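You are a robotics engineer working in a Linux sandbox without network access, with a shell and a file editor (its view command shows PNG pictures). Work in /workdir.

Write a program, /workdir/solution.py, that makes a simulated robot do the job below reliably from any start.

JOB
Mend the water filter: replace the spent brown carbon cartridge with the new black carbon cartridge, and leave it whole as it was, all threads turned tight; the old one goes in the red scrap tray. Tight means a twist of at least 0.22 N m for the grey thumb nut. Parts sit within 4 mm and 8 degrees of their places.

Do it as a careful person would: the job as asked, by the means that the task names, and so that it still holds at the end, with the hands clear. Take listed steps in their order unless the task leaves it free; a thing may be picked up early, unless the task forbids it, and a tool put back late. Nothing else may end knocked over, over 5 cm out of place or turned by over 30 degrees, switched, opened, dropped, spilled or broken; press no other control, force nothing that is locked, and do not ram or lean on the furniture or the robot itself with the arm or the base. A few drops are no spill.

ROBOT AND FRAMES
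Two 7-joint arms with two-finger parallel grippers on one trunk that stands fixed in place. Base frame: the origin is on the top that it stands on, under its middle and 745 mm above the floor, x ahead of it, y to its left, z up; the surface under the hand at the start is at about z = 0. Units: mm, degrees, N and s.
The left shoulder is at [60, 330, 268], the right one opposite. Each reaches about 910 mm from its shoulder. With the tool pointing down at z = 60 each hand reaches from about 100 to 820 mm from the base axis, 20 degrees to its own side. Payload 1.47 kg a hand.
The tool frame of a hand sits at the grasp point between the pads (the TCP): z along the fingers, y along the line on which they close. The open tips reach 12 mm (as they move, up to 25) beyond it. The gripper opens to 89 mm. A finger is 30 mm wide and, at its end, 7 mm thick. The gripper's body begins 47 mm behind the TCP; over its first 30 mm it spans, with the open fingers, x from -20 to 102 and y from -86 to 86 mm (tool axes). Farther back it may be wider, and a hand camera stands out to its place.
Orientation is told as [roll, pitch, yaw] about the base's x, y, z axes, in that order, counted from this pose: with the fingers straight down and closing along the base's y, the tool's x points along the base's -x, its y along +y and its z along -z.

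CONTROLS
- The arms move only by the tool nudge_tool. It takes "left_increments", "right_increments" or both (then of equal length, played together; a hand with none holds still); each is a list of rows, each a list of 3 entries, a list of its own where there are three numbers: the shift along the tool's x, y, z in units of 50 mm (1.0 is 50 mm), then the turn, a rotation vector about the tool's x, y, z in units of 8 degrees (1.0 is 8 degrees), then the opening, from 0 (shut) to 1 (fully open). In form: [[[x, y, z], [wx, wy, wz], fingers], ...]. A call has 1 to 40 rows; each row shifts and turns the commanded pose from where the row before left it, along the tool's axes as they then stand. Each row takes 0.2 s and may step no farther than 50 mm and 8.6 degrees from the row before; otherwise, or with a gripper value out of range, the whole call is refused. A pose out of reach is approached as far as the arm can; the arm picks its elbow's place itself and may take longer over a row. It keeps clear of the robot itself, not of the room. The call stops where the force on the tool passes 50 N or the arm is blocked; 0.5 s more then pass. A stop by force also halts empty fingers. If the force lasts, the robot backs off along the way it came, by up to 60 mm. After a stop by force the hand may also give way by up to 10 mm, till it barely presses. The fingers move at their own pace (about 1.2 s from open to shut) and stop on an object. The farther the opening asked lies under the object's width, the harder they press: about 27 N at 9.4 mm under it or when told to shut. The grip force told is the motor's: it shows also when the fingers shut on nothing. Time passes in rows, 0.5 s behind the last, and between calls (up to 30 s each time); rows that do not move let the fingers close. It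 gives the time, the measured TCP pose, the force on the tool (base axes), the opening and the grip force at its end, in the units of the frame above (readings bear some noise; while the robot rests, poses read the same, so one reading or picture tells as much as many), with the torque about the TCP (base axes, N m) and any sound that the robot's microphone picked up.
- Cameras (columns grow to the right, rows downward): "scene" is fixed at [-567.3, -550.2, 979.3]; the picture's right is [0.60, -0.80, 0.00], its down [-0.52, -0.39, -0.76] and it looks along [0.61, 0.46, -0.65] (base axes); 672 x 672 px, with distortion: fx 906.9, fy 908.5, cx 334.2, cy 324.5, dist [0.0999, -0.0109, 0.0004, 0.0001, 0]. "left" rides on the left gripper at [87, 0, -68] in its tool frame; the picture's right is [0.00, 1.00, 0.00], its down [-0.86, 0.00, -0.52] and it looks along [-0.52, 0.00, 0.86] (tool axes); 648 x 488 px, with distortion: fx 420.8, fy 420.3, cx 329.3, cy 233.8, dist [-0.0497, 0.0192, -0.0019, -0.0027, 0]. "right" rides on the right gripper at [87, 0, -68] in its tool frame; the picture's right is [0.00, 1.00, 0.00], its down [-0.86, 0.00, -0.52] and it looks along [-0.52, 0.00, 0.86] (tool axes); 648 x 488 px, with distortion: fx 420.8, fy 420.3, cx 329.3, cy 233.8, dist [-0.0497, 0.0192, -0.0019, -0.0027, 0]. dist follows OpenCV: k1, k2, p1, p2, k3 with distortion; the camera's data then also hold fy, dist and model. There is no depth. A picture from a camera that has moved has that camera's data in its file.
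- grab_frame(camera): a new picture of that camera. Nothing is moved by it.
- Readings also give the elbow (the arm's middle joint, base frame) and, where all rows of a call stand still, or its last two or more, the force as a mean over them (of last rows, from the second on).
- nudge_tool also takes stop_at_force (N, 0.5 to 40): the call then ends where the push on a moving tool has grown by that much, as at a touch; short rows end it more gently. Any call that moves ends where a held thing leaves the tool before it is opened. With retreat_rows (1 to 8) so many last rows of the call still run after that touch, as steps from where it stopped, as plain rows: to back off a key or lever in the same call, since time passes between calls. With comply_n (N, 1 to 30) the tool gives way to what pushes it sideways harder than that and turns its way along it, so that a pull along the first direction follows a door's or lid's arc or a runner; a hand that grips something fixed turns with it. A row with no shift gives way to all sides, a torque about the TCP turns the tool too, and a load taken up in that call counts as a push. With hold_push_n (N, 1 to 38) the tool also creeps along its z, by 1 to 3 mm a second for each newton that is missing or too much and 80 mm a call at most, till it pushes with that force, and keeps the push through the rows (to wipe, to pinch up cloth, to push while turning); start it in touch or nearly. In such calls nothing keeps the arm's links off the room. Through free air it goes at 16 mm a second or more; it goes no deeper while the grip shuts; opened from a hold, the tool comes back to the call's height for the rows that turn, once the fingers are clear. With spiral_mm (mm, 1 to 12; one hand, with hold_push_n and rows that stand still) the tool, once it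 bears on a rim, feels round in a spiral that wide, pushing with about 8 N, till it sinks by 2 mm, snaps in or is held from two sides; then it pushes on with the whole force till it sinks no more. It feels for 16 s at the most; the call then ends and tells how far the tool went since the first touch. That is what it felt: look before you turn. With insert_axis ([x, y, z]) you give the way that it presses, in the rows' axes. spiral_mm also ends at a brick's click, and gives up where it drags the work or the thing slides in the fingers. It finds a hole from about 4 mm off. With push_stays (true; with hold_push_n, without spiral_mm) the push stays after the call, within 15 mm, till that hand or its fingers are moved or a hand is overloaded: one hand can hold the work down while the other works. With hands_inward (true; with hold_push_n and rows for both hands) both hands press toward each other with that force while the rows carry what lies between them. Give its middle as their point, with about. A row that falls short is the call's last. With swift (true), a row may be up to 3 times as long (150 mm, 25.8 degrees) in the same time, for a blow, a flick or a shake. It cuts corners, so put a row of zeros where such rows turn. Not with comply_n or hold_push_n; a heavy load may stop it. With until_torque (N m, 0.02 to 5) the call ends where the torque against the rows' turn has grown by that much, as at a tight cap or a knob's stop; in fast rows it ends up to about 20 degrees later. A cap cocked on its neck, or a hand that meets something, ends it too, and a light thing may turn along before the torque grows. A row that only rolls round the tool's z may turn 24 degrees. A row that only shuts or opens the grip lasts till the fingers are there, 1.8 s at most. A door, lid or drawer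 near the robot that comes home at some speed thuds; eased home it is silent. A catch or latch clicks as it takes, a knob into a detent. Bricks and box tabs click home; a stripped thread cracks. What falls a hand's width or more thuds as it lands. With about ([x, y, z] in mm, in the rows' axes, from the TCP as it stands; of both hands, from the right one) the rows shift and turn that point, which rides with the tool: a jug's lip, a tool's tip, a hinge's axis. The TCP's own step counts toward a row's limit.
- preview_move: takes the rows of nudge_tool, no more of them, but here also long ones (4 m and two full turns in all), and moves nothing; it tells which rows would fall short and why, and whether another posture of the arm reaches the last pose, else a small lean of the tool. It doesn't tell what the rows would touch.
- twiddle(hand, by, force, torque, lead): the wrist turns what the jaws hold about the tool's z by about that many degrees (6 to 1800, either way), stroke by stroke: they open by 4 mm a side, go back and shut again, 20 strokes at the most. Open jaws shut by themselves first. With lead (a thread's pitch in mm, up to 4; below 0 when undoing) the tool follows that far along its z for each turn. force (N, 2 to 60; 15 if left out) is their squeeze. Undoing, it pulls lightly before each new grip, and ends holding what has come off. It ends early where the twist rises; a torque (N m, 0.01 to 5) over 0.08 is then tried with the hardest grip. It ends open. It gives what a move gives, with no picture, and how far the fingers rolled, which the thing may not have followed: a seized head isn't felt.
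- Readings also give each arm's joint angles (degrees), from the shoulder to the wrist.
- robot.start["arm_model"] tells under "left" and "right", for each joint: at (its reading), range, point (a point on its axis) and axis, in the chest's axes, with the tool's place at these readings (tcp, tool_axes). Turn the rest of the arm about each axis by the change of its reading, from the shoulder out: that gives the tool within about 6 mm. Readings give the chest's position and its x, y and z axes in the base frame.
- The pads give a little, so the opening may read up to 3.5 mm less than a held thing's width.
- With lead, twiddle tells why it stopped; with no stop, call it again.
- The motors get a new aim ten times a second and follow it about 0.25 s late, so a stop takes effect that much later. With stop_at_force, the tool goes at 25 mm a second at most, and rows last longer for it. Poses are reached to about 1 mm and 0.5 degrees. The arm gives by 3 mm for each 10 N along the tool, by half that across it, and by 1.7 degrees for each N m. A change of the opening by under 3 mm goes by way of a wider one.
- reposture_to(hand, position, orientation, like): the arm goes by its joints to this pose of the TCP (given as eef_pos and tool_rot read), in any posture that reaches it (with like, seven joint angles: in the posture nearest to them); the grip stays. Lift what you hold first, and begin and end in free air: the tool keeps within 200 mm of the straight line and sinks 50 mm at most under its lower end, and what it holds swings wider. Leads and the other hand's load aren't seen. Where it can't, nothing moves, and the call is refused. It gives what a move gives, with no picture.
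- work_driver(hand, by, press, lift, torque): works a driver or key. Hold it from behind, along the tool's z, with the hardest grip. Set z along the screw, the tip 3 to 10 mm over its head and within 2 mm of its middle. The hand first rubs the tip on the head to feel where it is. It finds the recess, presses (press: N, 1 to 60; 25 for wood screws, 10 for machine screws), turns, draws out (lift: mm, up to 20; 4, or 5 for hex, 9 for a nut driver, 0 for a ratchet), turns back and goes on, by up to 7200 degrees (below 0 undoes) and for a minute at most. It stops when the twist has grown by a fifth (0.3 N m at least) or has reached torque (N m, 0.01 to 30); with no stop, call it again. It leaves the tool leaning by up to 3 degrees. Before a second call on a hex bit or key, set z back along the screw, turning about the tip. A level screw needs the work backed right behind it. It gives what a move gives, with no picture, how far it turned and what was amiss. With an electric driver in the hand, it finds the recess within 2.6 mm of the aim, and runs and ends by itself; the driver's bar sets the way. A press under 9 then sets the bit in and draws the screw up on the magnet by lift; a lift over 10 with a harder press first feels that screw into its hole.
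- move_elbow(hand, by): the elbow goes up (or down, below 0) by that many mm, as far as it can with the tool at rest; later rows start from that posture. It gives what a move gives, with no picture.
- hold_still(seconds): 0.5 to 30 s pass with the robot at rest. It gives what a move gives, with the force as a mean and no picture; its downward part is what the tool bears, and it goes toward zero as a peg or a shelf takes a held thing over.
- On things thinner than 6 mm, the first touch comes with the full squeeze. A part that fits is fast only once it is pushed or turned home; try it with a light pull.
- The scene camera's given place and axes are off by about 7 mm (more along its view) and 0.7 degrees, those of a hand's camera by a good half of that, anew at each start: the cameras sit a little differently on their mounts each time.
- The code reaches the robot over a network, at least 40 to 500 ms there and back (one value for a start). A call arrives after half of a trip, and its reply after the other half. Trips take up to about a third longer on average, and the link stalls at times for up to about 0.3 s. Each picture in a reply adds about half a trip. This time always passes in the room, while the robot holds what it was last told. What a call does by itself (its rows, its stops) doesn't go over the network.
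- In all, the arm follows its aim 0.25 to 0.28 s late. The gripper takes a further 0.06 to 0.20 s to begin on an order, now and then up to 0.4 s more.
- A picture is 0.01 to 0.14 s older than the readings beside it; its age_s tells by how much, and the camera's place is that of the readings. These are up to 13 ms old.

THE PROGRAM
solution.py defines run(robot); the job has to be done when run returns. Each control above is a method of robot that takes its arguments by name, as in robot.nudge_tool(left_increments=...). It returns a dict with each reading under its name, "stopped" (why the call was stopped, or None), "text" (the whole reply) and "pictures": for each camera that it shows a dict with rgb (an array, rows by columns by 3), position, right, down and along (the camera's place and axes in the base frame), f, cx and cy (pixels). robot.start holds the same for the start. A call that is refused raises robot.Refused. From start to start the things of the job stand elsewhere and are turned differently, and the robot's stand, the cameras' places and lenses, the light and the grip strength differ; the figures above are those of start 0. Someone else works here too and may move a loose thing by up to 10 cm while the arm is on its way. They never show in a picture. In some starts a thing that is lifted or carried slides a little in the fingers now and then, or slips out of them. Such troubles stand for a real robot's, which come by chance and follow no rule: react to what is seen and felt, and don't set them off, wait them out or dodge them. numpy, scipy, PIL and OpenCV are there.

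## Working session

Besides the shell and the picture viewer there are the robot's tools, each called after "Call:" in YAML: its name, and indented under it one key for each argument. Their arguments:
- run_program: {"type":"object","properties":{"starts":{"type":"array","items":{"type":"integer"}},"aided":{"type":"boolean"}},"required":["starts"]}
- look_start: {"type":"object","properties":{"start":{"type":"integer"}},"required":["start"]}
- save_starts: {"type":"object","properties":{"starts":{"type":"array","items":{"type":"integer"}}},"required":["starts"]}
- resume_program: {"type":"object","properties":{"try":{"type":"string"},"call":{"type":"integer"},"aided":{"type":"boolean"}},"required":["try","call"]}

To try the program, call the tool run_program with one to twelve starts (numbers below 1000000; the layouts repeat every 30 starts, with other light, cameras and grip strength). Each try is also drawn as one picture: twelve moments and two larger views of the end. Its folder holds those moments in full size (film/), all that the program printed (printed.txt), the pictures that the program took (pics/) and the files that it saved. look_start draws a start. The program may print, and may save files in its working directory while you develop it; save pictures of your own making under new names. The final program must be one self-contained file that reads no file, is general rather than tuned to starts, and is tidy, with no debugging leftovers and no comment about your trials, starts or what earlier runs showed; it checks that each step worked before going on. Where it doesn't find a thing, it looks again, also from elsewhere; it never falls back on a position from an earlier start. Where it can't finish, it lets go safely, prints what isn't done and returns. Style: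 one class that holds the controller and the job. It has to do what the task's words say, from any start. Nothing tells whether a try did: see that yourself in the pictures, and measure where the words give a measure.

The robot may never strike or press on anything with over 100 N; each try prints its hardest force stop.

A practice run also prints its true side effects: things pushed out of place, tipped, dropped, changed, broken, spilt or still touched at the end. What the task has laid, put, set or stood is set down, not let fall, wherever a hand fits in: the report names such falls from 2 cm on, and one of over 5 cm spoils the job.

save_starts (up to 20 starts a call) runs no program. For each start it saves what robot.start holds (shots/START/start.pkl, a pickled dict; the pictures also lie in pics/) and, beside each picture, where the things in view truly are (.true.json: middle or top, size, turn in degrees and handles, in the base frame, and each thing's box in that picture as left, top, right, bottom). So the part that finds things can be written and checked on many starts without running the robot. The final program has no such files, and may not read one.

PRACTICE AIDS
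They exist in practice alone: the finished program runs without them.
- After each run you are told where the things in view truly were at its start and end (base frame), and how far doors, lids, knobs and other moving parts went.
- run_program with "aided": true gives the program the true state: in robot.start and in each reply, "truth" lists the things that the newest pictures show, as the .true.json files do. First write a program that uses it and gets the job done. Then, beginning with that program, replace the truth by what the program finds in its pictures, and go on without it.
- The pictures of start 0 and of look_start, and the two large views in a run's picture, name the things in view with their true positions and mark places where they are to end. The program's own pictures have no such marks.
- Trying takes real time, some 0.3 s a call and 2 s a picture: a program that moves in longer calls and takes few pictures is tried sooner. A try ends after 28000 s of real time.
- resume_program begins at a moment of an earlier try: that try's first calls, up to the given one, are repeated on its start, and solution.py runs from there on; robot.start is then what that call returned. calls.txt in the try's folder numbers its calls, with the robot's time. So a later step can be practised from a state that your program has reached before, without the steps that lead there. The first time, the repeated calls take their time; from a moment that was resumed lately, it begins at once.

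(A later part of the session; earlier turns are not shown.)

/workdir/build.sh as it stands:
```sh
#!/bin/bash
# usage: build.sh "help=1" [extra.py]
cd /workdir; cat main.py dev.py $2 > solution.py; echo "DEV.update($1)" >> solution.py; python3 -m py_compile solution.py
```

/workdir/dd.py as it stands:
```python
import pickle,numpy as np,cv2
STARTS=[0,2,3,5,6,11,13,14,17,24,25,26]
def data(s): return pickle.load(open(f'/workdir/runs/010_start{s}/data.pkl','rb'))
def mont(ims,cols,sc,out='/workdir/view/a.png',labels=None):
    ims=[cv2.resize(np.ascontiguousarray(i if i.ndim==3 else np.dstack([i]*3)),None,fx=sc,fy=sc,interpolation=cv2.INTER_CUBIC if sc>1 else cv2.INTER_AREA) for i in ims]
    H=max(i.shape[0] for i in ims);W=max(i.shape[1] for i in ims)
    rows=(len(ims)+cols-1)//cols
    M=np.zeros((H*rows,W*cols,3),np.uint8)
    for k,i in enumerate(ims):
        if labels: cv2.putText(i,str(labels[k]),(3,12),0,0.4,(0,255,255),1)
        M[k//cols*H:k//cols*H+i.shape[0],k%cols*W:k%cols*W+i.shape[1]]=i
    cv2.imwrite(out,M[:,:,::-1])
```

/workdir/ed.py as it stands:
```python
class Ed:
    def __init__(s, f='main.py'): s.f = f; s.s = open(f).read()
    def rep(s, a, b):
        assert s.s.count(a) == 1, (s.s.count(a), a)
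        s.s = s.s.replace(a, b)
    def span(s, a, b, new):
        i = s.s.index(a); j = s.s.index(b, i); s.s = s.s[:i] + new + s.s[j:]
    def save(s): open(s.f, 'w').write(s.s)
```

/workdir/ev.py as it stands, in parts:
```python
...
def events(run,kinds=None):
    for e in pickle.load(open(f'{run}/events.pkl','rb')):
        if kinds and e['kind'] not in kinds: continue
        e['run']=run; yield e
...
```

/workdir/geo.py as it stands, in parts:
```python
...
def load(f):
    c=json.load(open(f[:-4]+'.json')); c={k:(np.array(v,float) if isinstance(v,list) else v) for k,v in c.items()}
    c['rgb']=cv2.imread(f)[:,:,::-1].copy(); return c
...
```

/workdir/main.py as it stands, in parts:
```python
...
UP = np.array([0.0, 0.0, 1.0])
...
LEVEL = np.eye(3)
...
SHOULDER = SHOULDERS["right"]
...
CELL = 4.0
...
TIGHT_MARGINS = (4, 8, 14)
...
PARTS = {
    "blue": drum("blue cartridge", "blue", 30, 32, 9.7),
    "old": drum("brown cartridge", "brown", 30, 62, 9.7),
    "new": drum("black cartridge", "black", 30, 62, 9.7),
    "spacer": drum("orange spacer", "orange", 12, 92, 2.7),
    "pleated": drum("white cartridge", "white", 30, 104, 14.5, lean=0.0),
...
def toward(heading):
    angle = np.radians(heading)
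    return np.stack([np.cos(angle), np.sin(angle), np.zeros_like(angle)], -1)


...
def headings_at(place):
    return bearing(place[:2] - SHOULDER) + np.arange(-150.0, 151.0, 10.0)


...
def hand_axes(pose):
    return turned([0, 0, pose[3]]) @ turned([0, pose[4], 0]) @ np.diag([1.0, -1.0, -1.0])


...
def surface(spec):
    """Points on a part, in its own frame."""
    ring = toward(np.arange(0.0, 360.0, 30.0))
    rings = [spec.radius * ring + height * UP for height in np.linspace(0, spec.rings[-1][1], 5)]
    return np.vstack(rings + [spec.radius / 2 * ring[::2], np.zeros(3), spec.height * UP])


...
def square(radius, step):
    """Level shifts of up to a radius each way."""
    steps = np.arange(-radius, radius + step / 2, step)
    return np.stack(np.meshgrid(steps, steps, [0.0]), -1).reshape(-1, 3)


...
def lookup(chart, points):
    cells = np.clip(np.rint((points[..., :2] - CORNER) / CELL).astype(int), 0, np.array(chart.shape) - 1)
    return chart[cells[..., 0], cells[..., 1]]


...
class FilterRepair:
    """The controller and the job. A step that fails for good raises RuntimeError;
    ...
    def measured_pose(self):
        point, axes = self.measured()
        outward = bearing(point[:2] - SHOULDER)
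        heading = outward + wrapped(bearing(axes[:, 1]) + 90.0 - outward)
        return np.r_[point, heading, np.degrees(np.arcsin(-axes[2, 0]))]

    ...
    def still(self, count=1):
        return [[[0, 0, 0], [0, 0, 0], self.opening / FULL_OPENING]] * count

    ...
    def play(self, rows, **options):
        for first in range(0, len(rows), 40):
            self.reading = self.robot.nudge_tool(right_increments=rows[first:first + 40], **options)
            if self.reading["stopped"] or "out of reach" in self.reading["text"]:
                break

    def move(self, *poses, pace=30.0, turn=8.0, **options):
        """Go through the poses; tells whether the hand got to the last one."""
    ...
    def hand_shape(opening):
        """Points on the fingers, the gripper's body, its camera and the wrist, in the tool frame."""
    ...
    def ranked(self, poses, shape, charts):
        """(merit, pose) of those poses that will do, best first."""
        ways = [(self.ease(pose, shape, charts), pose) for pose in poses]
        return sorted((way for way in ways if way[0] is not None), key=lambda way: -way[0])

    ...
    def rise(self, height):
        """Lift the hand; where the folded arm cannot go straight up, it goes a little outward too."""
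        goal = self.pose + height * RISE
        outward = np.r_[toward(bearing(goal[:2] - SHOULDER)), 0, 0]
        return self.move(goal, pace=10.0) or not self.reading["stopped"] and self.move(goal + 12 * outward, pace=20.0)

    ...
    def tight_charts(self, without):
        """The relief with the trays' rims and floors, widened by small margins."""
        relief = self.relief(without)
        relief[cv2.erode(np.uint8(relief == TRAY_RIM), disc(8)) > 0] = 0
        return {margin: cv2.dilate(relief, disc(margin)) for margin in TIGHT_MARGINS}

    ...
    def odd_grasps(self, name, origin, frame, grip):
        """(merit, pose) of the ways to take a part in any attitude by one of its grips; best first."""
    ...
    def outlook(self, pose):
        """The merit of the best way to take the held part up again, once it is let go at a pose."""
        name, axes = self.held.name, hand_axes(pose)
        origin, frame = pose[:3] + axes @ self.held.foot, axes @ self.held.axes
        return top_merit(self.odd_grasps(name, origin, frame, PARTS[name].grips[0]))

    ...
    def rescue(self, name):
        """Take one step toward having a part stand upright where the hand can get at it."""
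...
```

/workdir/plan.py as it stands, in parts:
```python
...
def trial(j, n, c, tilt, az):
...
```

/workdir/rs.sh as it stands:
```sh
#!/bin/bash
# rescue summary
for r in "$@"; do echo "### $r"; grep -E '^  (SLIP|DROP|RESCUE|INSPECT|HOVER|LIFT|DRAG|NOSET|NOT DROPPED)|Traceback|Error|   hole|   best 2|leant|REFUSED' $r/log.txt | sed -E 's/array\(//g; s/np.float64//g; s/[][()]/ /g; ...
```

Call:
run_program:
  starts: [4,7,8,12,13,14,15,16]
  aided: true

```text
start 4: the program ran to its end; ended at 339 s after 224 calls; force stops 0; side effects: none; picture: runs/030_start4/film.png
truly, at the start (base frame, mm): water filter base middle [218.0, -26.0, 91.0], turned -59.0 degrees; blue mineral cartridge middle [208.0, -31.0, 47.0], turned -59.0 degrees; new black carbon cartridge middle [162.0, -240.0, 15.0], turned -163.0 degrees; orange spacer disc middle [208.0, -31.0, 98.0], turned -59.0 degrees; white pleated cartridge middle [208.0, -31.0, 119.0], turned -59.0 degrees; clear filter housing middle [208.0, -31.0, 94.0], turned -59.0 degrees; grey thumb nut middle [208.0, -31.0, 163.0], turned -59.0 degrees; yellow end cap middle [208.0, -31.0, 180.0], turned -59.0 degrees; spent brown carbon cartridge middle [208.0, -31.0, 77.0], turned -59.0 degrees; purifier scrap top [265.0, 175.0, 4.0], turned -116.0 degrees; water filter leaflet middle [498.0, 16.0, 133.0], turned -90.0 degrees; green tray middle [262.0, -268.0, 6.0], turned -101.0 degrees; red scrap tray middle [265.0, 175.0, 6.0], turned -116.0 degrees
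truly, at the end (base frame, mm): water filter base middle [218.0, -26.0, 91.0], turned -59.0 degrees; blue mineral cartridge middle [209.0, -31.0, 47.0], turned -60.0 degrees; new black carbon cartridge middle [162.0, -240.0, 15.0], turned -163.0 degrees; orange spacer disc middle [209.0, -31.0, 98.0], turned -60.0 degrees; white pleated cartridge middle [209.0, -31.0, 119.0], turned -59.0 degrees; clear filter housing middle [71.0, -103.0, 62.0], turned -23.0 degrees; grey thumb nut middle [297.0, -121.0, 7.0], turned -179.0 degrees; yellow end cap middle [152.0, 89.0, 8.0], turned -35.0 degrees; spent brown carbon cartridge middle [209.0, -31.0, 77.0], turned -60.0 degrees; green tray middle [262.0, -268.0, 6.0], turned -101.0 degrees; red scrap tray middle [265.0, 175.0, 6.0], turned -116.0 degrees; water filter leaflet middle [498.0, 16.0, 133.0], turned -90.0 degrees
the housing slipped out of the fingers
the housing slipped out of the fingers
Stopped: dev stop. Not done: take off the housing; take off the white cartridge; take off the orange spacer; put the brown cartridge in the red tray; fit the black cartridge; fit the orange spacer; fit the white cartridge; fit the housing; fit the thumb nut; fit the end cap.

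start 7: the program ran to its end; ended at 490 s after 297 calls; force stops 0; side effects: none; picture: runs/030_start7/film.png
truly, at the start (base frame, mm): water filter base middle [195.0, -65.0, 91.0], turned -95.0 degrees; blue mineral cartridge middle [183.0, -64.0, 47.0], turned -95.0 degrees; new black carbon cartridge middle [167.0, -194.0, 15.0], turned 8.0 degrees; clear filter housing middle [183.0, -64.0, 94.0], turned -95.0 degrees; grey thumb nut middle [183.0, -64.0, 163.0], turned -95.0 degrees; yellow end cap middle [183.0, -64.0, 180.0], turned -95.0 degrees; purifier scrap top [265.0, 156.0, 4.0], turned -97.0 degrees; water filter leaflet middle [499.0, 15.0, 133.0], turned -94.0 degrees; green tray middle [252.0, -260.0, 6.0], turned -98.0 degrees; red scrap tray middle [265.0, 156.0, 6.0], turned -97.0 degrees
truly, at the end (base frame, mm): water filter base middle [195.0, -65.0, 91.0], turned -95.0 degrees; blue mineral cartridge middle [182.0, -64.0, 47.0], turned -95.0 degrees; new black carbon cartridge middle [167.0, -194.0, 15.0], turned 8.0 degrees; orange spacer disc middle [182.0, -64.0, 98.0], turned -96.0 degrees; white pleated cartridge middle [183.0, -63.0, 119.0], turned -94.0 degrees; clear filter housing middle [328.0, -87.0, 62.0], turned 50.0 degrees; grey thumb nut middle [297.0, -8.0, 7.0], turned -116.0 degrees; yellow end cap middle [167.0, 56.0, 8.0], turned -86.0 degrees; spent brown carbon cartridge middle [182.0, -64.0, 77.0], turned -96.0 degrees; purifier scrap top [265.0, 156.0, 4.0], turned -97.0 degrees; water filter leaflet middle [499.0, 15.0, 133.0], turned -94.0 degrees; green tray middle [252.0, -260.0, 6.0], turned -98.0 degrees; red scrap tray middle [265.0, 156.0, 6.0], turned -97.0 degrees
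the housing slipped out of the fingers
the housing slipped out of the fingers
Stopped: dev stop. Not done: take off the housing; take off the white cartridge; take off the orange spacer; put the brown cartridge in the red tray; fit the black cartridge; fit the orange spacer; fit the white cartridge; fit the housing; fit the thumb nut; fit the end cap.

start 8: the program ran to its end; ended at 497 s after 294 calls; force stops 0; side effects: none; picture: runs/030_start8/film.png
truly, at the start (base frame, mm): water filter base middle [195.0, 9.0, 91.0], turned -60.0 degrees; blue mineral cartridge middle [185.0, 4.0, 47.0], turned -60.0 degrees; new black carbon cartridge middle [296.0, -239.0, 19.0], turned -77.0 degrees; clear filter housing middle [185.0, 4.0, 94.0], turned -60.0 degrees; grey thumb nut middle [185.0, 4.0, 163.0], turned -60.0 degrees; yellow end cap middle [185.0, 4.0, 180.0], turned -60.0 degrees; spent brown carbon cartridge middle [185.0, 4.0, 77.0], turned -60.0 degrees; purifier scrap top [261.0, 221.0, 4.0], turned -84.0 degrees; water filter leaflet middle [478.0, 70.0, 133.0], turned -83.0 degrees; red scrap tray middle [261.0, 221.0, 6.0], turned -84.0 degrees; green tray middle [261.0, -219.0, 6.0], turned -88.0 degrees
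truly, at the end (base frame, mm): water filter base middle [195.0, 9.0, 91.0], turned -60.0 degrees; blue mineral cartridge middle [185.0, 4.0, 47.0], turned -60.0 degrees; new black carbon cartridge middle [295.0, -239.0, 19.0], turned -78.0 degrees; orange spacer disc middle [185.0, 4.0, 98.0], turned -60.0 degrees; white pleated cartridge middle [185.0, 4.0, 119.0], turned -60.0 degrees; clear filter housing middle [88.0, -119.0, 62.0], turned 66.0 degrees; grey thumb nut middle [296.0, -88.0, 7.0], turned -179.0 degrees; yellow end cap middle [120.0, 120.0, 8.0], turned -37.0 degrees; spent brown carbon cartridge middle [185.0, 4.0, 77.0], turned -60.0 degrees; purifier scrap top [261.0, 221.0, 4.0], turned -84.0 degrees; green tray middle [260.0, -219.0, 6.0], turned -88.0 degrees; red scrap tray middle [261.0, 221.0, 6.0], turned -84.0 degrees; water filter leaflet middle [478.0, 70.0, 133.0], turned -83.0 degrees
the housing slipped out of the fingers
the housing slipped out of the fingers
Stopped: dev stop. Not done: take off the housing; take off the white cartridge; take off the orange spacer; put the brown cartridge in the red tray; fit the black cartridge; fit the orange spacer; fit the white cartridge; fit the housing; fit the thumb nut; fit the end cap.

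start 12: the program ran to its end; ended at 379 s after 279 calls; force stops 0; side effects: none; picture: runs/030_start12/film.png
truly, at the start (base frame, mm): water filter base middle [215.0, -22.0, 91.0], turned -116.0 degrees; blue mineral cartridge middle [205.0, -17.0, 47.0], turned -116.0 degrees; new black carbon cartridge middle [32.0, -159.0, 15.0], turned -152.0 degrees; orange spacer disc middle [205.0, -17.0, 98.0], turned -116.0 degrees; white pleated cartridge middle [205.0, -17.0, 119.0], turned -116.0 degrees; clear filter housing middle [205.0, -17.0, 94.0], turned -116.0 degrees; grey thumb nut middle [205.0, -17.0, 163.0], turned -116.0 degrees; yellow end cap middle [205.0, -17.0, 180.0], turned -116.0 degrees; spent brown carbon cartridge middle [205.0, -17.0, 77.0], turned -116.0 degrees; water filter leaflet middle [474.0, 68.0, 133.0], turned -98.0 degrees; red scrap tray middle [263.0, 234.0, 6.0], turned -91.0 degrees
truly, at the end (base frame, mm): water filter base middle [215.0, -22.0, 91.0], turned -116.0 degrees; blue mineral cartridge middle [205.0, -17.0, 47.0], turned -116.0 degrees; new black carbon cartridge middle [32.0, -159.0, 15.0], turned -152.0 degrees; orange spacer disc middle [205.0, -17.0, 98.0], turned -116.0 degrees; white pleated cartridge middle [205.0, -17.0, 119.0], turned -116.0 degrees; clear filter housing middle [376.0, -231.0, 62.0], turned 73.0 degrees; spent brown carbon cartridge middle [205.0, -17.0, 77.0], turned -116.0 degrees; green tray middle [229.0, -243.0, 6.0], turned -89.0 degrees; water filter leaflet middle [474.0, 68.0, 133.0], turned -98.0 degrees
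the housing slipped out of the fingers
the housing slipped out of the fingers
Stopped: dev stop. Not done: take off the housing; take off the white cartridge; take off the orange spacer; put the brown cartridge in the red tray; fit the black cartridge; fit the orange spacer; fit the white cartridge; fit the housing; fit the thumb nut; fit the end cap.

start 13: the program ran to its end; ended at 324 s after 210 calls; force stops 0; side effects: purifier bell on the floor; picture: runs/030_start13/film.png
truly, at the start (base frame, mm): water filter base middle [175.0, 54.0, 91.0], turned -125.0 degrees; blue mineral cartridge middle [166.0, 60.0, 47.0], turned -125.0 degrees; new black carbon cartridge middle [25.0, -198.0, 15.0], turned 137.0 degrees; orange spacer disc middle [166.0, 60.0, 98.0], turned -125.0 degrees; white pleated cartridge middle [166.0, 60.0, 119.0], turned -125.0 degrees; clear filter housing middle [166.0, 60.0, 94.0], turned -125.0 degrees; grey thumb nut middle [166.0, 60.0, 163.0], turned -125.0 degrees; yellow end cap middle [166.0, 60.0, 180.0], turned -125.0 degrees; spent brown carbon cartridge middle [166.0, 60.0, 77.0], turned -125.0 degrees; water filter leaflet middle [438.0, 119.0, 133.0], turned -84.0 degrees; green tray middle [224.0, -144.0, 6.0], turned -97.0 degrees; red scrap tray middle [213.0, 261.0, 6.0], turned -81.0 degrees
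truly, at the end (base frame, mm): water filter base middle [175.0, 54.0, 91.0], turned -125.0 degrees; blue mineral cartridge middle [166.0, 60.0, 47.0], turned -125.0 degrees; new black carbon cartridge middle [25.0, -198.0, 15.0], turned 137.0 degrees; orange spacer disc middle [166.0, 60.0, 98.0], turned -125.0 degrees; white pleated cartridge middle [166.0, 60.0, 119.0], turned -125.0 degrees; clear filter housing middle [-514.0, -512.0, -707.0], turned -13.0 degrees; grey thumb nut middle [356.0, -190.0, 7.0], turned 176.0 degrees; yellow end cap middle [87.0, 152.0, 8.0], turned -62.0 degrees; spent brown carbon cartridge middle [166.0, 60.0, 77.0], turned -125.0 degrees; purifier scrap top [213.0, 261.0, 4.0], turned -81.0 degrees; water filter leaflet middle [447.0, 120.0, 133.0], turned -82.0 degrees
the housing slipped out of the fingers
Stopped: the housing is not to be found. Not done: take off the housing; take off the white cartridge; take off the orange spacer; put the brown cartridge in the red tray; fit the black cartridge; fit the orange spacer; fit the white cartridge; fit the housing; fit the thumb nut; fit the end cap.

start 14: the program ran to its end; ended at 557 s after 311 calls; force stops 0; side effects: none; picture: runs/030_start14/film.png
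truly, at the start (base frame, mm): water filter base middle [199.0, 3.0, 91.0], turned -153.0 degrees; blue mineral cartridge middle [193.0, 13.0, 47.0], turned -153.0 degrees; new black carbon cartridge middle [78.0, -227.0, 15.0], turned -164.0 degrees; orange spacer disc middle [193.0, 13.0, 98.0], turned -153.0 degrees; white pleated cartridge middle [193.0, 13.0, 119.0], turned -153.0 degrees; clear filter housing middle [193.0, 13.0, 94.0], turned -153.0 degrees; grey thumb nut middle [193.0, 13.0, 163.0], turned -153.0 degrees; yellow end cap middle [193.0, 13.0, 180.0], turned -153.0 degrees; spent brown carbon cartridge middle [193.0, 13.0, 77.0], turned -153.0 degrees; purifier scrap top [266.0, 205.0, 4.0], turned -92.0 degrees; green tray middle [281.0, -259.0, 6.0], turned -80.0 degrees; water filter leaflet middle [465.0, 68.0, 133.0], turned -89.0 degrees; red scrap tray middle [266.0, 205.0, 6.0], turned -92.0 degrees
truly, at the end (base frame, mm): water filter base middle [198.0, 3.0, 91.0], turned -153.0 degrees; blue mineral cartridge middle [193.0, 13.0, 47.0], turned -153.0 degrees; new black carbon cartridge middle [78.0, -227.0, 15.0], turned -164.0 degrees; orange spacer disc middle [193.0, 14.0, 98.0], turned -153.0 degrees; white pleated cartridge middle [193.0, 14.0, 119.0], turned -153.0 degrees; clear filter housing middle [423.0, -232.0, 62.0], turned -129.0 degrees; grey thumb nut middle [263.0, -99.0, 7.0], turned 106.0 degrees; yellow end cap middle [121.0, 121.0, 8.0], turned -121.0 degrees; spent brown carbon cartridge middle [193.0, 13.0, 77.0], turned -153.0 degrees; purifier scrap top [266.0, 205.0, 4.0], turned -92.0 degrees; green tray middle [281.0, -259.0, 6.0], turned -80.0 degrees; water filter leaflet middle [466.0, 68.0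, 133.0], turned -89.0 degrees
the housing slipped out of the fingers
the housing slipped out of the fingers
Stopped: dev stop. Not done: take off the housing; take off the white cartridge; take off the orange spacer; put the brown cartridge in the red tray; fit the black cartridge; fit the orange spacer; fit the white cartridge; fit the housing; fit the thumb nut; fit the end cap.

start 15: the program ran to its end; ended at 316 s after 230 calls; force stops 0; side effects: none; picture: runs/030_start15/film.png
truly, at the start (base frame, mm): water filter base middle [217.0, -63.0, 91.0], turned -126.0 degrees; blue mineral cartridge middle [208.0, -56.0, 47.0], turned -126.0 degrees; new black carbon cartridge middle [257.0, -311.0, 19.0], turned 55.0 degrees; clear filter housing middle [208.0, -56.0, 94.0], turned -126.0 degrees; grey thumb nut middle [208.0, -56.0, 163.0], turned -126.0 degrees; yellow end cap middle [208.0, -56.0, 180.0], turned -126.0 degrees; spent brown carbon cartridge middle [208.0, -56.0, 77.0], turned -126.0 degrees; purifier scrap top [265.0, 156.0, 4.0], turned -94.0 degrees; water filter leaflet middle [485.0, 29.0, 133.0], turned -100.0 degrees; red scrap tray middle [265.0, 156.0, 6.0], turned -94.0 degrees; green tray middle [257.0, -311.0, 6.0], turned -125.0 degrees
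truly, at the end (base frame, mm): water filter base middle [217.0, -63.0, 91.0], turned -126.0 degrees; blue mineral cartridge middle [208.0, -56.0, 47.0], turned -126.0 degrees; new black carbon cartridge middle [257.0, -311.0, 19.0], turned 55.0 degrees; orange spacer disc middle [209.0, -56.0, 98.0], turned -126.0 degrees; white pleated cartridge middle [209.0, -56.0, 119.0], turned -126.0 degrees; clear filter housing middle [72.0, -120.0, 62.0], turned -51.0 degrees; grey thumb nut middle [136.0, 89.0, 7.0], turned -110.0 degrees; yellow end cap middle [296.0, 39.0, 8.0], turned -130.0 degrees; spent brown carbon cartridge middle [209.0, -56.0, 77.0], turned -126.0 degrees; purifier scrap top [265.0, 156.0, 4.0], turned -94.0 degrees; green tray middle [257.0, -311.0, 6.0], turned -125.0 degrees; red scrap tray middle [265.0, 156.0, 6.0], turned -94.0 degrees; water filter leaflet middle [485.0, 29.0, 133.0], turned -100.0 degrees
the housing slipped out of the fingers
the housing slipped out of the fingers
Stopped: dev stop. Not done: take off the housing; take off the white cartridge; take off the orange spacer; put the brown cartridge in the red tray; fit the black cartridge; fit the orange spacer; fit the white cartridge; fit the housing; fit the thumb nut; fit the end cap.

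start 16: the program ran to its end; ended at 595 s after 403 calls; force stops 0; side effects: none; picture: runs/030_start16/film.png
truly, at the start (base frame, mm): water filter base middle [210.0, -47.0, 91.0], turned -86.0 degrees; blue mineral cartridge middle [199.0, -48.0, 47.0], turned -86.0 degrees; new black carbon cartridge middle [110.0, -174.0, 15.0], turned -96.0 degrees; orange spacer disc middle [199.0, -48.0, 98.0], turned -86.0 degrees; white pleated cartridge middle [199.0, -48.0, 119.0], turned -86.0 degrees; clear filter housing middle [199.0, -48.0, 94.0], turned -86.0 degrees; grey thumb nut middle [199.0, -48.0, 163.0], turned -86.0 degrees; yellow end cap middle [199.0, -48.0, 180.0], turned -86.0 degrees; spent brown carbon cartridge middle [199.0, -48.0, 77.0], turned -86.0 degrees; purifier scrap top [265.0, 222.0, 4.0], turned -91.0 degrees; water filter leaflet middle [475.0, 10.0, 133.0], turned -94.0 degrees; green tray middle [276.0, -230.0, 6.0], turned -96.0 degrees; red scrap tray middle [265.0, 222.0, 6.0], turned -91.0 degrees
truly, at the end (base frame, mm): water filter base middle [210.0, -47.0, 91.0], turned -86.0 degrees; blue mineral cartridge middle [198.0, -48.0, 47.0], turned -86.0 degrees; new black carbon cartridge middle [110.0, -174.0, 15.0], turned -96.0 degrees; orange spacer disc middle [198.0, -48.0, 98.0], turned -86.0 degrees; white pleated cartridge middle [198.0, -48.0, 119.0], turned -86.0 degrees; clear filter housing middle [324.0, -26.0, 37.0], turned -16.0 degrees; yellow end cap middle [280.0, 39.0, 8.0], turned -90.0 degrees; spent brown carbon cartridge middle [198.0, -48.0, 77.0], turned -86.0 degrees; water filter leaflet middle [477.0, 10.0, 133.0], turned -93.0 degrees; red scrap tray middle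 [265.0, 222.0, 6.0], turned -91.0 degrees; green tray middle [276.0, -230.0, 6.0], turned -96.0 degrees
the housing slipped out of the fingers
the housing slipped out of the fingers
the housing slipped out of the fingers
Stopped: the housing does not get to its place. Not done: take off the housing; take off the white cartridge; take off the orange spacer; put the brown cartridge in the red tray; fit the black cartridge; fit the orange spacer; fit the white cartridge; fit the housing; fit the thumb nut; fit the end cap.
```

```bash
cd /workdir; W=380 ./rs.sh runs/030_start{13,16,14,7,8} | sed -E 's/best 2 ([0-9.]+)[^|]*\|/\1/g; s/INSPECT housing [-0-9]+ [-0-9]+ [-0-9]+//g; s/HOVER 0 None *//g'
```

```text
### runs/030_start13
 DROP housing 264 -3 152 
SLIP housing 264 -4 288 58 0 | best 2 -inf fl32 None|  None true -514.0,-512.0,-707.0 90 -13.0| best 2 -inf fl76 None|  None true -514.0,-512.0,-707.0 90 -13.0| 0.93  None true -514.0,-512.0,-707.0 90 -13.0| 0.84 INS

### runs/030_start16
 DROP housing 71 137 41 
SLIP housing 71 137 177 59 -0 | 1.40  12,191.7, 45.2 ,94,135 true 12.0,193.0,38.0 90 -135.0| 
RESCUE housing call 183| HOVER 297 43 160 52 135 -20 -5 -5 | LIFT True 74, 33, -25.0 , 34, -20.0 , 36, -15.0 | 1.31  121.5,153.5, 38.1 ,93,-169 true 122.0,153.0,38.0 90 -80.0| 
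RESCUE housing call 216| HOVER 377 126 154 46 191 20 13 13 | LIFT True 74, 9, -65.0 , 10, -60.0 , 33, 15.0 | HOVER 10 372 -354 63 -55 -65 6 6 | 1.87  372.1,-358, 62 ,0,0 true 372.0,-358.0,62.0 0 89.0
DROP housing 236 -135 179 
SLIP housing 237 -135 314 24 0 | best 2 -inf fl32 None|  None true 317.0,-78.0,38.0 90 -10.0| best 2 -inf fl76 None|  None true 344.0,-83.0,38.0 90 170.0| 1.39  343.8,-84.8, 37.1 ,91,80 true 344.0,-83.0,38.0 90 170.0| 
RESCUE housing call 292| | | | | DRAG| HOVER 8 336 -116 103 8 -20 8 8 | 1.29  346.9,-68.3, 42.9 ,93,80 true 345.0,-66.0,37.0 90 169.0| 
RESCUE housing call 309| | | | | DRAG| HOVER 34 339 -127 109 66 0 13 13 | 1.40  344.8,-68, 37.1 ,91,79 true 345.0,-66.0,37.0 90 169.0| 
RESCUE housing call 325| | | | | DRAG| HOVER 13 343 -113 104 28 -20 9 9 | 1.39  332.8,-12.5, 36 ,89,77 true 334.0,-13.0,38.0 90 167.0| 
RESCUE housing call 342| | | | | DRAG| HOVER 43 340 23 98 62 0 14 14 | 1.44  338.1,-40.8, 35.8 ,89,77 true 339.0,-41.0,37.0 90 168.0| 
RESCUE housing call 361| | | | | DRAG| HOVER 43 345 -5 98 59 0 14 14 | 1.47  307,-40.5, 37.9 ,91,74 true 307.0,-39.0,38.0 90 -17.0| 
RESCUE housing call 378| HOVER 7 326 22 53 74 0 -14 -14 
SLIP housing 343 42 97 74 0 | 1.51  323.7,-26.7, 37.1 ,91,74 true 324.0,-26.0,37.0 90 -16.0|

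### runs/030_start14
 DROP housing 408 -215 48 
SLIP housing 408 -214 184 -18 -0 | 1.36  310,-142.6, 37.9 ,93,-176 true 310.0,-143.0,38.0 90 -85.0| 
RESCUE housing call 154| HOVER 283 281 -145 44 184 30 9 9 | LIFT True 74, 7, -60.0 , 7, -65.0 , 8, -55.0 | HOVER 13 73 179 94 99 -60 14 14 | 1.90  71.3,185.8, 62 ,0,0 true 71.0,186.0,62.0 0 99.0
DROP housing 258 -33 195 
SLIP housing 258 -32 330 -33 0 | 0.92  None true 339.0,-66.0,62.0 180 32.0| best 2 -inf fl76 None|  None true 339.0,-66.0,62.0 180 32.0| 1.30  327.5,-66.6, 61.1 ,168,1 true 339.0,-66.0,62.0 180 32.0| 
RESCUE housing call 228| HOVER 1459 324 -67 111 1 -60 -16 -16 | LIFT True 74, 35, 40.0 , 37, 35.0 , 39, 30.0 | 1.33  425.6,-371.5, 40.1 ,91,-76 true 425.0,-372.0,38.0 90 -166.0| 
RESCUE housing call 261| HOVER 546 415 -328 51 -76 20 7 7 | LIFT True 74, 9, -60.0 , 33, 20.0 , 33, 15.0 | HOVER 11 425 -289 26 -25 -60 11 11 | 1.88  436.5,-293.6, 62 ,0,0 true 436.0,-294.0,62.0 0 -58.0|

### runs/030_start7
 DROP housing 249 -75 194 
SLIP housing 249 -75 330 55 0 | 1.82  192.4,-67.5,134.3 ,17,-17 true 193.0,-67.0,135.0 16 -98.0| 
RESCUE housing call 150| HOVER 2103 201 -70 166 -17 10 26 26 | LIFT True 74, 1, -5.0 , 2, -10.0 , 2, 0.0 | 1.90  73.5,105.2, 62 ,0,0 true 73.0,106.0,62.0 0 18.0
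DROP housing 128 62 121 
SLIP housing 128 62 257 78 -0 | 1.39  -3.7,105.8, 34.4 ,90,172 true -4.0,107.0,38.0 90 82.0| 
RESCUE housing call 201| | | | | DRAG| HOVER 24 1 105 100 47 20 7 7 | 1.41  8.6,109.4, 34.4 ,90,169 true 8.0,110.0,37.0 90 78.0| 
RESCUE housing call 218| | | | | DRAG| HOVER 26 13 109 100 46 20 7 7 | 1.49  22.4,115.9, 34.6 ,90,165 true 21.0,118.0,37.0 90 76.0| 
RESCUE housing call 235| | | | | DRAG| HOVER 30 28 109 97 84 0 14 14 | 1.38  49.4,131.9, 40.9 ,93,167 true 47.0,132.0,37.0 90 77.0| 
RESCUE housing call 253| HOVER 545 93 122 53 167 20 6 6 | LIFT True 74, 9, -65.0 , 10, -60.0 , 32, 15.0 | HOVER 2 86 109 23 198 -65 -2 -2 | 1.90  72.6,103.9, 62 ,0,0 true 72.0,104.0,62.0 0 96.0|

### runs/030_start8
 DROP housing 87 -119 97 
SLIP housing 88 -119 232 62 -0 | 1.43  -31.9,-99.3, 36.6 ,90,166 true -33.0,-100.0,37.0 90 -104.0| 
RESCUE housing call 152| HOVER 14 28 -114 39 166 -50 -35 -35 | LIFT True 74, 35, -50.0 , 37, -45.0 , 38, -55.0 | HOVER 11 105 -148 40 15 -50 10 10 | 1.33  165.1,-131.2, 41.1 ,89,14 true 164.0,-133.0,37.0 90 104.0| 
RESCUE housing call 187| HOVER 257 126 -141 48 14 20 21 21 | LIFT True 74, 8, -65.0 , 9, -60.0 , 10, -55.0 | HOVER 9 432 -323 25 -30 -65 4 4 | 1.88  442.2,-331.8, 62 ,0,0 true 442.0,-332.0,62.0 0 72.0
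DROP housing 287 -240 48 
SLIP housing 287 -240 184 55 0 | 1.42  385.7,-308.9, 43.3 ,91,-40 true 384.0,-311.0,38.0 90 51.0| 
RESCUE housing call 246| HOVER 531 355 -283 52 -40 20 21 21 | LIFT True 74, 8, -65.0 , 9, -60.0 , 33, 20.0 | HOVER 9 432 -319 27 -50 -65 1 1 | 1.90  441.4,-329.8, 62 ,0,0 true 441.0,-330.0,62.0 0 53.0|
```

```bash
cd /workdir && python3 - <<'E'
from ed import Ed
e = Ed()
e.span("    def drag_out(", "    def rescue(", '''    def pulls(self, name, origin, frame):
        """The free straight ways along which a part can be drawn, by how well it can then be gripped; best first."""
        spec, blocked = PARTS[name], self.tight_charts(name)[TIGHT_MARGINS[0]] > 0
        space = cv2.distanceTransform(np.uint8(~blocked), cv2.DIST_L2, 5) * CELL
        centre, ways = origin + spec.height / 2 * frame[:, 2], []
        for length, direction in product((40.0, 75.0, 120.0), np.arange(0.0, 360.0, 20.0)):
            pull = length * toward(direction)
            room = lookup(space, np.linspace(centre, centre + pull, 20))
            if room.min() > min(room[0], spec.radius) - 3:
                hold = max(top_merit(self.odd_grasps(name, origin + pull, frame, grip)) for grip in spec.grips[:2])
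                reach = min(np.linalg.norm((centre + pull)[:2] - SHOULDER), 260)
                ways.append((0.5 * hold + min(room[-1], spec.radius + 60) + 0.3 * reach - 0.1 * length, pull))
        return [np.r_[pull, 0, 0] for _, pull in best_first(ways)]

    def drag_out(self, name, origin, frame):
        """Press the shut fingertips on a part that cannot be gripped, and draw it to a roomier place, returned."""
        spec, charts, shape = PARTS[name], self.tight_charts(name), self.hand_shape(0.0)
        points = origin + surface(spec) @ frame.T
        top = points[points[:, 2] > points[:, 2].max() - 1].mean(axis=0)
        flat = (min(spec.hull[-1, 0], spec.radius) - 2) * (abs(frame[2, 2]) == 1)
        poses = [np.r_[top + shift - hand_axes([0, 0, 0, heading, lean]) @ (15 * np.sign(lean), 0, 25), heading, lean]
                 for shift in square(24, 8) if np.linalg.norm(shift) <= flat
                 for heading in headings_at(top)[::2] for lean in (-40, -20, 0, 20, 35)]
        ways = best_first((ease - abs(pose[4]) / 5 - 0.2 * np.linalg.norm(pose[:2] - top[:2]), pose)
                          for ease, pose in self.ranked(poses, shape, charts))[:60]
        self.opening = 0.0
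        for pull in self.pulls(name, origin, frame)[:16]:
            pose = self.hover([way for way in ways if all(self.ease(way[1] + share * pull, shape, charts) is not None
                                                          for share in np.linspace(1, 0, 8, endpoint=False))])
            if pose is not None:
                if self.feel_down(self.pose[2] - pose[2] + 6) and self.pose[2] < pose[2] + 6:
                    self.move(self.pose + pull, pace=5.0, hold_push_n=5.0, insert_axis=self.downward())
                    self.pose = self.measured_pose()
                self.rise(40.0)
                return top + pull[:3]
        raise RuntimeError(f"the hand cannot get at the {spec.label}")

''')
e.rep('''def top_merit(ways):''', '''def best_first(ways):
    """Pairs of a merit and a choice, in falling order of merit."""
    return sorted(ways, key=lambda way: -way[0])


def top_merit(ways):''')
e.rep("return sorted((way for way in ways if way[0] is not None), key=lambda way: -way[0])", "return best_first(way for way in ways if way[0] is not None)")
e.rep("for _, place in sorted(ranked, key=lambda entry: -entry[0]):", "for _, place in best_first(ranked):")
e.rep("yield [trial[1:] for trial in sorted(trials, key=lambda trial: -trial[0])[:5]]", "yield [pose for _, pose in best_first(trials)[:5]]")
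e.rep("trials.append((merits.max(), middle + shift - ray * shift[2], axes))", "trials.append((merits.max(), (middle + shift - ray * shift[2], axes)))")
e.rep("for merit, place in sorted(finds, key=lambda find: -find[0])[:3]:", "for merit, place in best_first(finds)[:3]:")
e.rep("        return sorted(ways, key=lambda way: -way[0])\n\n    def reach_for_fallen", "        return best_first(ways)\n\n    def reach_for_fallen")
e.rep("ways = sorted(((merit + self.outlook(pose), pose) for merit, pose in ways[:40]), key=lambda way: -way[0])", "ways = best_first((merit + self.outlook(pose), pose) for merit, pose in ways[:40])")
e.rep('''        down = (hand_axes(self.pose).T @ -UP).tolist()
        self.play(self.still(5), hold_push_n=push, spiral_mm=width, insert_axis=down)''', '''        self.play(self.still(5), hold_push_n=push, spiral_mm=width, insert_axis=self.downward())''')
e.rep('''    def feel_down(self''', '''    def downward(self):
        """Straight down, in the tool's axes."""
        return (-hand_axes(self.pose)[2]).tolist()

    def feel_down(self''')
e.save()
E
cat > t9.py <<'E'
from ev import *
import time
np.set_printoptions(suppress=True,precision=0)
class Got(Exception): pass
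for f,n in [('runs/030_start16/rescue292.pkl','housing'),('runs/030_start16/rescue309.pkl','housing'),('runs/030_start7/rescue201.pkl','housing'),('runs/028_start8/rescue154.pkl','housing'),('runs/027_start72/rescue261.pkl','new')]+[(g,'nut') for g in sorted(glob.glob('runs/026_start50/rescue*'))[:1]]:
    run=f.rsplit('/',1)[0]; e=next(events(run)); j=FilterRepair(SimpleNamespace(start=e['reading'])); j.__dict__.update(pickle.load(open(f,'rb')))
    o,fr=j.fallen.get(n) or (j.lying[n],LEVEL); t0=time.time()
    P=j.pulls(n,o,fr); k=[0]
    def hover(ways):
        k[0]+=1
        if ways: raise Got(ways)
    j.hover=hover; j.pulls=lambda *a:P
    try: j.drag_out(n,o,fr)
    except Got as g: print(f[5:], o+fr[:,2]*PARTS[n].height/2, len(P), [p[:2] for p in P[:3]], 'taken',k[0],P[k[0]-1][:2], g.args[0][0][1], '%.0fs'%(time.time()-t0))
    except RuntimeError as x: print(f,x,len(P))
E
python3 t9.py | sed 's/array//g'
```

```text
030_start16/rescue292.pkl [344. -85.  37.] 9 [([-37.,  65.]), ([-31.,  26.]), ([-38.,  14.])] taken 1 [-37.  65.] [ 335. -115.  103.   28.  -20.] 2s
030_start16/rescue309.pkl [347. -68.  43.] 13 [([-38.,  14.]), ([-31.,  26.]), ([-37.,  65.])] taken 1 [-38.  14.] [ 343. -123.  112.   46.  -20.] 3s
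030_start7/rescue201.pkl [ -4. 106.  34.] 18 [([57., 48.]), ([70., 26.]), ([113.,  41.])] taken 1 [57. 48.] [ -0. 107. 100.  27.  20.] 6s
028_start8/rescue154.pkl [ 107. -220.   36.] 26 [([-13.,  74.]), ([-37.,  65.]), ([-21., 118.])] taken 1 [-13.  74.] [ 135. -246.  102.   39.   35.] 7s
027_start72/rescue261.pkl [ 44. -63.  15.] 23 [([ 38., -65.]), ([ 13., -74.]), ([-13., -74.])] taken 1 [ 38. -65.] [ 60. -79.  55.  83.   0.] 17s
026_start50/rescue129.pkl [125.   3.   7.] 17 [([-60., 104.]), ([ -60., -104.]), ([-21., 118.])] taken 1 [-60. 104.] [117.  11.  39.  29.   0.] 7s
```

```bash
cd /workdir && ./build.sh "times=3, names=['cap','nut'], first=[0], until=2, seed=2" drop.py
```

```text
(no output)
```

Call:
run_program:
  starts: [17,18,19,20,21,25]
  aided: true

```text
start 17: the program ran to its end; ended at 450 s after 287 calls; force stops 0; side effects: none; picture: runs/031_start17/film.png
truly, at the start (base frame, mm): water filter base middle [170.0, -38.0, 91.0], turned -63.0 degrees; blue mineral cartridge middle [160.0, -43.0, 47.0], turned -63.0 degrees; new black carbon cartridge middle [48.0, -216.0, 15.0], turned 135.0 degrees; orange spacer disc middle [160.0, -43.0, 98.0], turned -63.0 degrees; white pleated cartridge middle [160.0, -43.0, 119.0], turned -63.0 degrees; clear filter housing middle [160.0, -43.0, 94.0], turned -63.0 degrees; grey thumb nut middle [160.0, -43.0, 163.0], turned -63.0 degrees; yellow end cap middle [160.0, -43.0, 180.0], turned -63.0 degrees; spent brown carbon cartridge middle [160.0, -43.0, 77.0], turned -63.0 degrees; purifier scrap top [220.0, 228.0, 4.0], turned -92.0 degrees; water filter leaflet middle [407.0, 21.0, 133.0], turned -88.0 degrees; green tray middle [219.0, -265.0, 6.0], turned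 -89.0 degrees
truly, at the end (base frame, mm): water filter base middle [170.0, -38.0, 91.0], turned -63.0 degrees; blue mineral cartridge middle [160.0, -43.0, 47.0], turned -63.0 degrees; new black carbon cartridge middle [48.0, -216.0, 15.0], turned 135.0 degrees; orange spacer disc middle [160.0, -43.0, 98.0], turned -63.0 degrees; white pleated cartridge middle [160.0, -43.0, 119.0], turned -63.0 degrees; clear filter housing middle [160.0, -43.0, 94.0], turned -63.0 degrees; grey thumb nut middle [160.0, -43.0, 163.0], turned -63.0 degrees; yellow end cap middle [216.0, -157.0, 8.0], turned -99.0 degrees; spent brown carbon cartridge middle [160.0, -43.0, 77.0], turned -63.0 degrees; purifier scrap top [220.0, 228.0, 4.0], turned -92.0 degrees; green tray middle [219.0, -265.0, 6.0], turned -89.0 degrees; water filter leaflet middle [407.0, 21.0, 133.0], turned -88.0 degrees; red scrap tray middle [220.0, 228.0, 6.0], turned -92.0 degrees
the end cap slipped out of the fingers
the end cap slipped out of the fingers
Stopped: the end cap does not get to its place. Not done: take off the end cap; take off the thumb nut; take off the housing; take off the white cartridge; take off the orange spacer; put the brown cartridge in the red tray; fit the black cartridge; fit the orange spacer; fit the white cartridge; fit the housing; fit the thumb nut; fit the end cap.

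start 18: the program ran to its end; ended at 283 s after 220 calls; force stops 0; side effects: none; picture: runs/031_start18/film.png
truly, at the start (base frame, mm): water filter base middle [196.0, -6.0, 91.0], turned -53.0 degrees; blue mineral cartridge middle [187.0, -13.0, 47.0], turned -53.0 degrees; new black carbon cartridge middle [48.0, -196.0, 15.0], turned 140.0 degrees; orange spacer disc middle [187.0, -13.0, 98.0], turned -53.0 degrees; white pleated cartridge middle [187.0, -13.0, 119.0], turned -53.0 degrees; clear filter housing middle [187.0, -13.0, 94.0], turned -53.0 degrees; grey thumb nut middle [187.0, -13.0, 163.0], turned -53.0 degrees; yellow end cap middle [187.0, -13.0, 180.0], turned -53.0 degrees; spent brown carbon cartridge middle [187.0, -13.0, 77.0], turned -53.0 degrees; purifier scrap top [214.0, 219.0, 4.0], turned -107.0 degrees; water filter leaflet middle [439.0, 86.0, 133.0], turned -92.0 degrees; green tray middle [228.0, -217.0, 6.0], turned -104.0 degrees; red scrap tray middle [214.0, 219.0, 6.0], turned -107.0 degrees
truly, at the end (base frame, mm): water filter base middle [196.0, -6.0, 91.0], turned -53.0 degrees; blue mineral cartridge middle [187.0, -13.0, 47.0], turned -53.0 degrees; new black carbon cartridge middle [48.0, -196.0, 15.0], turned 140.0 degrees; orange spacer disc middle [187.0, -13.0, 98.0], turned -53.0 degrees; white pleated cartridge middle [187.0, -13.0, 119.0], turned -53.0 degrees; clear filter housing middle [187.0, -13.0, 94.0], turned -53.0 degrees; grey thumb nut middle [187.0, -13.0, 163.0], turned -53.0 degrees; spent brown carbon cartridge middle [187.0, -13.0, 77.0], turned -53.0 degrees; purifier scrap top [214.0, 219.0, 4.0], turned -107.0 degrees; water filter leaflet middle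 [439.0, 86.0, 133.0], turned -92.0 degrees; green tray middle [228.0, -217.0, 6.0], turned -104.0 degrees; red scrap tray middle [214.0, 219.0, 6.0], turned -107.0 degrees
the end cap slipped out of the fingers
the end cap slipped out of the fingers
the end cap slipped out of the fingers
Stopped: the thumb nut cannot be taken off the filter. Not done: take off the thumb nut; take off the housing; take off the white cartridge; take off the orange spacer; put the brown cartridge in the red tray; fit the black cartridge; fit the orange spacer; fit the white cartridge; fit the housing; fit the thumb nut; fit the end cap.

start 19: the program ran to its end; ended at 483 s after 348 calls; force stops 0; side effects: none; picture: runs/031_start19/film.png
truly, at the start (base frame, mm): water filter base middle [193.0, -16.0, 91.0], turned -124.0 degrees; blue mineral cartridge middle [184.0, -10.0, 47.0], turned -124.0 degrees; new black carbon cartridge middle [121.0, -193.0, 15.0], turned 151.0 degrees; orange spacer disc middle [184.0, -10.0, 98.0], turned -124.0 degrees; white pleated cartridge middle [184.0, -10.0, 119.0], turned -124.0 degrees; clear filter housing middle [184.0, -10.0, 94.0], turned -124.0 degrees; grey thumb nut middle [184.0, -10.0, 163.0], turned -124.0 degrees; yellow end cap middle [184.0, -10.0, 180.0], turned -124.0 degrees; spent brown carbon cartridge middle [184.0, -10.0, 77.0], turned -124.0 degrees; purifier scrap top [261.0, 190.0, 4.0], turned -90.0 degrees; water filter leaflet middle [469.0, -10.0, 133.0], turned -82.0 degrees; red scrap tray middle [261.0, 190.0, 6.0], turned -90.0 degrees; green tray middle [261.0, -250.0, 6.0], turned -90.0 degrees
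truly, at the end (base frame, mm): water filter base middle [193.0, -16.0, 91.0], turned -124.0 degrees; blue mineral cartridge middle [184.0, -10.0, 47.0], turned -124.0 degrees; new black carbon cartridge middle [121.0, -193.0, 15.0], turned 151.0 degrees; orange spacer disc middle [184.0, -10.0, 98.0], turned -124.0 degrees; white pleated cartridge middle [184.0, -10.0, 119.0], turned -124.0 degrees; clear filter housing middle [184.0, -10.0, 94.0], turned -124.0 degrees; grey thumb nut middle [296.0, -104.0, 7.0], turned -62.0 degrees; spent brown carbon cartridge middle [184.0, -10.0, 77.0], turned -124.0 degrees; purifier scrap top [261.0, 190.0, 4.0], turned -90.0 degrees; green tray middle [261.0, -250.0, 6.0], turned -90.0 degrees; water filter leaflet middle [469.0, -10.0, 133.0], turned -82.0 degrees; red scrap tray middle [261.0, 190.0, 6.0], turned -90.0 degrees
the end cap slipped out of the fingers
the end cap slipped out of the fingers
the end cap slipped out of the fingers
the thumb nut slipped out of the fingers
the thumb nut slipped out of the fingers
the thumb nut slipped out of the fingers
Stopped: dev stop. Not done: take off the thumb nut; take off the housing; take off the white cartridge; take off the orange spacer; put the brown cartridge in the red tray; fit the black cartridge; fit the orange spacer; fit the white cartridge; fit the housing; fit the thumb nut; fit the end cap.

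start 20: the program ran to its end; ended at 486 s after 355 calls; force stops 0; side effects: none; picture: runs/031_start20/film.png
truly, at the start (base frame, mm): water filter base middle [221.0, -34.0, 91.0], turned -104.0 degrees; blue mineral cartridge middle [210.0, -31.0, 47.0], turned -104.0 degrees; new black carbon cartridge middle [283.0, -229.0, 19.0], turned 99.0 degrees; orange spacer disc middle [210.0, -31.0, 98.0], turned -104.0 degrees; white pleated cartridge middle [210.0, -31.0, 119.0], turned -104.0 degrees; clear filter housing middle [210.0, -31.0, 94.0], turned -104.0 degrees; grey thumb nut middle [210.0, -31.0, 163.0], turned -104.0 degrees; yellow end cap middle [210.0, -31.0, 180.0], turned -104.0 degrees; spent brown carbon cartridge middle [210.0, -31.0, 77.0], turned -104.0 degrees; purifier scrap top [270.0, 169.0, 4.0], turned -91.0 degrees; water filter leaflet middle [492.0, -5.0, 133.0], turned -98.0 degrees; green tray middle [262.0, -236.0, 6.0], turned -93.0 degrees; red scrap tray middle [270.0, 169.0, 6.0], turned -91.0 degrees
truly, at the end (base frame, mm): water filter base middle [221.0, -34.0, 91.0], turned -104.0 degrees; blue mineral cartridge middle [210.0, -31.0, 47.0], turned -104.0 degrees; orange spacer disc middle [210.0, -31.0, 98.0], turned -104.0 degrees; white pleated cartridge middle [210.0, -31.0, 119.0], turned -104.0 degrees; clear filter housing middle [210.0, -31.0, 94.0], turned -104.0 degrees; grey thumb nut middle [152.0, 89.0, 7.0], turned -46.0 degrees; yellow end cap middle [311.0, 38.0, 8.0], turned -30.0 degrees; spent brown carbon cartridge middle [210.0, -31.0, 77.0], turned -104.0 degrees; purifier scrap top [270.0, 169.0, 4.0], turned -91.0 degrees; red scrap tray middle [270.0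, 169.0, 6.0], turned -91.0 degrees; water filter leaflet middle [492.0, -5.0, 133.0], turned -98.0 degrees; green tray middle [262.0, -236.0, 6.0], turned -93.0 degrees
the end cap slipped out of the fingers
the end cap slipped out of the fingers
the end cap slipped out of the fingers
the thumb nut slipped out of the fingers
the thumb nut slipped out of the fingers
the thumb nut slipped out of the fingers
Stopped: dev stop. Not done: take off the thumb nut; take off the housing; take off the white cartridge; take off the orange spacer; put the brown cartridge in the red tray; fit the black cartridge; fit the orange spacer; fit the white cartridge; fit the housing; fit the thumb nut; fit the end cap.

start 21: the program ran to its end; ended at 685 s after 442 calls; force stops 0; side effects: none; picture: runs/031_start21/film.png
truly, at the start (base frame, mm): water filter base middle [194.0, -36.0, 91.0], turned -50.0 degrees; blue mineral cartridge middle [185.0, -43.0, 47.0], turned -50.0 degrees; new black carbon cartridge middle [207.0, -243.0, 19.0], turned 122.0 degrees; clear filter housing middle [185.0, -43.0, 94.0], turned -50.0 degrees; grey thumb nut middle [185.0, -43.0, 163.0], turned -50.0 degrees; yellow end cap middle [185.0, -43.0, 180.0], turned -50.0 degrees; spent brown carbon cartridge middle [185.0, -43.0, 77.0], turned -50.0 degrees; purifier scrap top [261.0, 220.0, 4.0], turned -104.0 degrees; water filter leaflet middle [479.0, -12.0, 133.0], turned -91.0 degrees; red scrap tray middle [261.0, 220.0, 6.0], turned -104.0 degrees; green tray middle [231.0, -232.0, 6.0], turned -91.0 degrees
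truly, at the end (base frame, mm): water filter base middle [194.0, -36.0, 91.0], turned -50.0 degrees; blue mineral cartridge middle [185.0, -43.0, 47.0], turned -50.0 degrees; new black carbon cartridge middle [207.0, -243.0, 19.0], turned 122.0 degrees; clear filter housing middle [185.0, -43.0, 94.0], turned -50.0 degrees; grey thumb nut middle [167.0, 105.0, 7.0], turned 29.0 degrees; yellow end cap middle [249.0, 72.0, 8.0], turned 116.0 degrees; spent brown carbon cartridge middle [185.0, -43.0, 77.0], turned -50.0 degrees; red scrap tray middle [261.0, 220.0, 6.0], turned -104.0 degrees; water filter leaflet middle [479.0, -12.0, 133.0], turned -91.0 degrees; green tray middle [231.0, -232.0, 6.0], turned -91.0 degrees
the end cap slipped out of the fingers
the end cap slipped out of the fingers
the end cap slipped out of the fingers
the thumb nut slipped out of the fingers
the thumb nut slipped out of the fingers
the thumb nut slipped out of the fingers
Stopped: dev stop. Not done: take off the thumb nut; take off the housing; take off the white cartridge; take off the orange spacer; put the brown cartridge in the red tray; fit the black cartridge; fit the orange spacer; fit the white cartridge; fit the housing; fit the thumb nut; fit the end cap.

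start 25: the program ran to its end; ended at 438 s after 282 calls; force stops 0; side effects: none; picture: runs/031_start25/film.png
truly, at the start (base frame, mm): water filter base middle [32.0, -163.0, 91.0], turned -110.0 degrees; blue mineral cartridge middle [21.0, -159.0, 47.0], turned -110.0 degrees; new black carbon cartridge middle [196.0, -195.0, 15.0], turned 115.0 degrees; orange spacer disc middle [21.0, -159.0, 98.0], turned -110.0 degrees; white pleated cartridge middle [21.0, -159.0, 119.0], turned -110.0 degrees; clear filter housing middle [21.0, -159.0, 94.0], turned -110.0 degrees; grey thumb nut middle [21.0, -159.0, 163.0], turned -110.0 degrees; yellow end cap middle [21.0, -159.0, 180.0], turned -110.0 degrees; spent brown carbon cartridge middle [21.0, -159.0, 77.0], turned -110.0 degrees; purifier scrap top [218.0, 103.0, 4.0], turned -99.0 degrees; water filter leaflet middle [428.0, -67.0, 133.0], turned -90.0 degrees; red scrap tray middle [218.0, 103.0, 6.0], turned -99.0 degrees
truly, at the end (base frame, mm): water filter base middle [32.0, -164.0, 91.0], turned -109.0 degrees; blue mineral cartridge middle [21.0, -160.0, 47.0], turned -109.0 degrees; new black carbon cartridge middle [196.0, -195.0, 15.0], turned 115.0 degrees; orange spacer disc middle [21.0, -160.0, 98.0], turned -109.0 degrees; white pleated cartridge middle [21.0, -160.0, 119.0], turned -109.0 degrees; clear filter housing middle [21.0, -160.0, 94.0], turned -109.0 degrees; grey thumb nut middle [201.0, -40.0, 7.0], turned -55.0 degrees; yellow end cap middle [153.0, -88.0, 8.0], turned -44.0 degrees; spent brown carbon cartridge middle [21.0, -160.0, 77.0], turned -109.0 degrees; purifier scrap top [218.0, 103.0, 4.0], turned -99.0 degrees; red scrap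 tray middle [218.0, 103.0, 6.0], turned -99.0 degrees; water filter leaflet middle [428.0, -67.0, 133.0], turned -90.0 degrees; green tray middle [214.0, -311.0, 6.0], turned -94.0 degrees
the end cap slipped out of the fingers
the end cap slipped out of the fingers
the end cap slipped out of the fingers
the thumb nut slipped out of the fingers
the thumb nut slipped out of the fingers
the thumb nut slipped out of the fingers
Stopped: dev stop. Not done: take off the thumb nut; take off the housing; take off the white cartridge; take off the orange spacer; put the brown cartridge in the red tray; fit the black cartridge; fit the orange spacer; fit the white cartridge; fit the housing; fit the thumb nut; fit the end cap.
```

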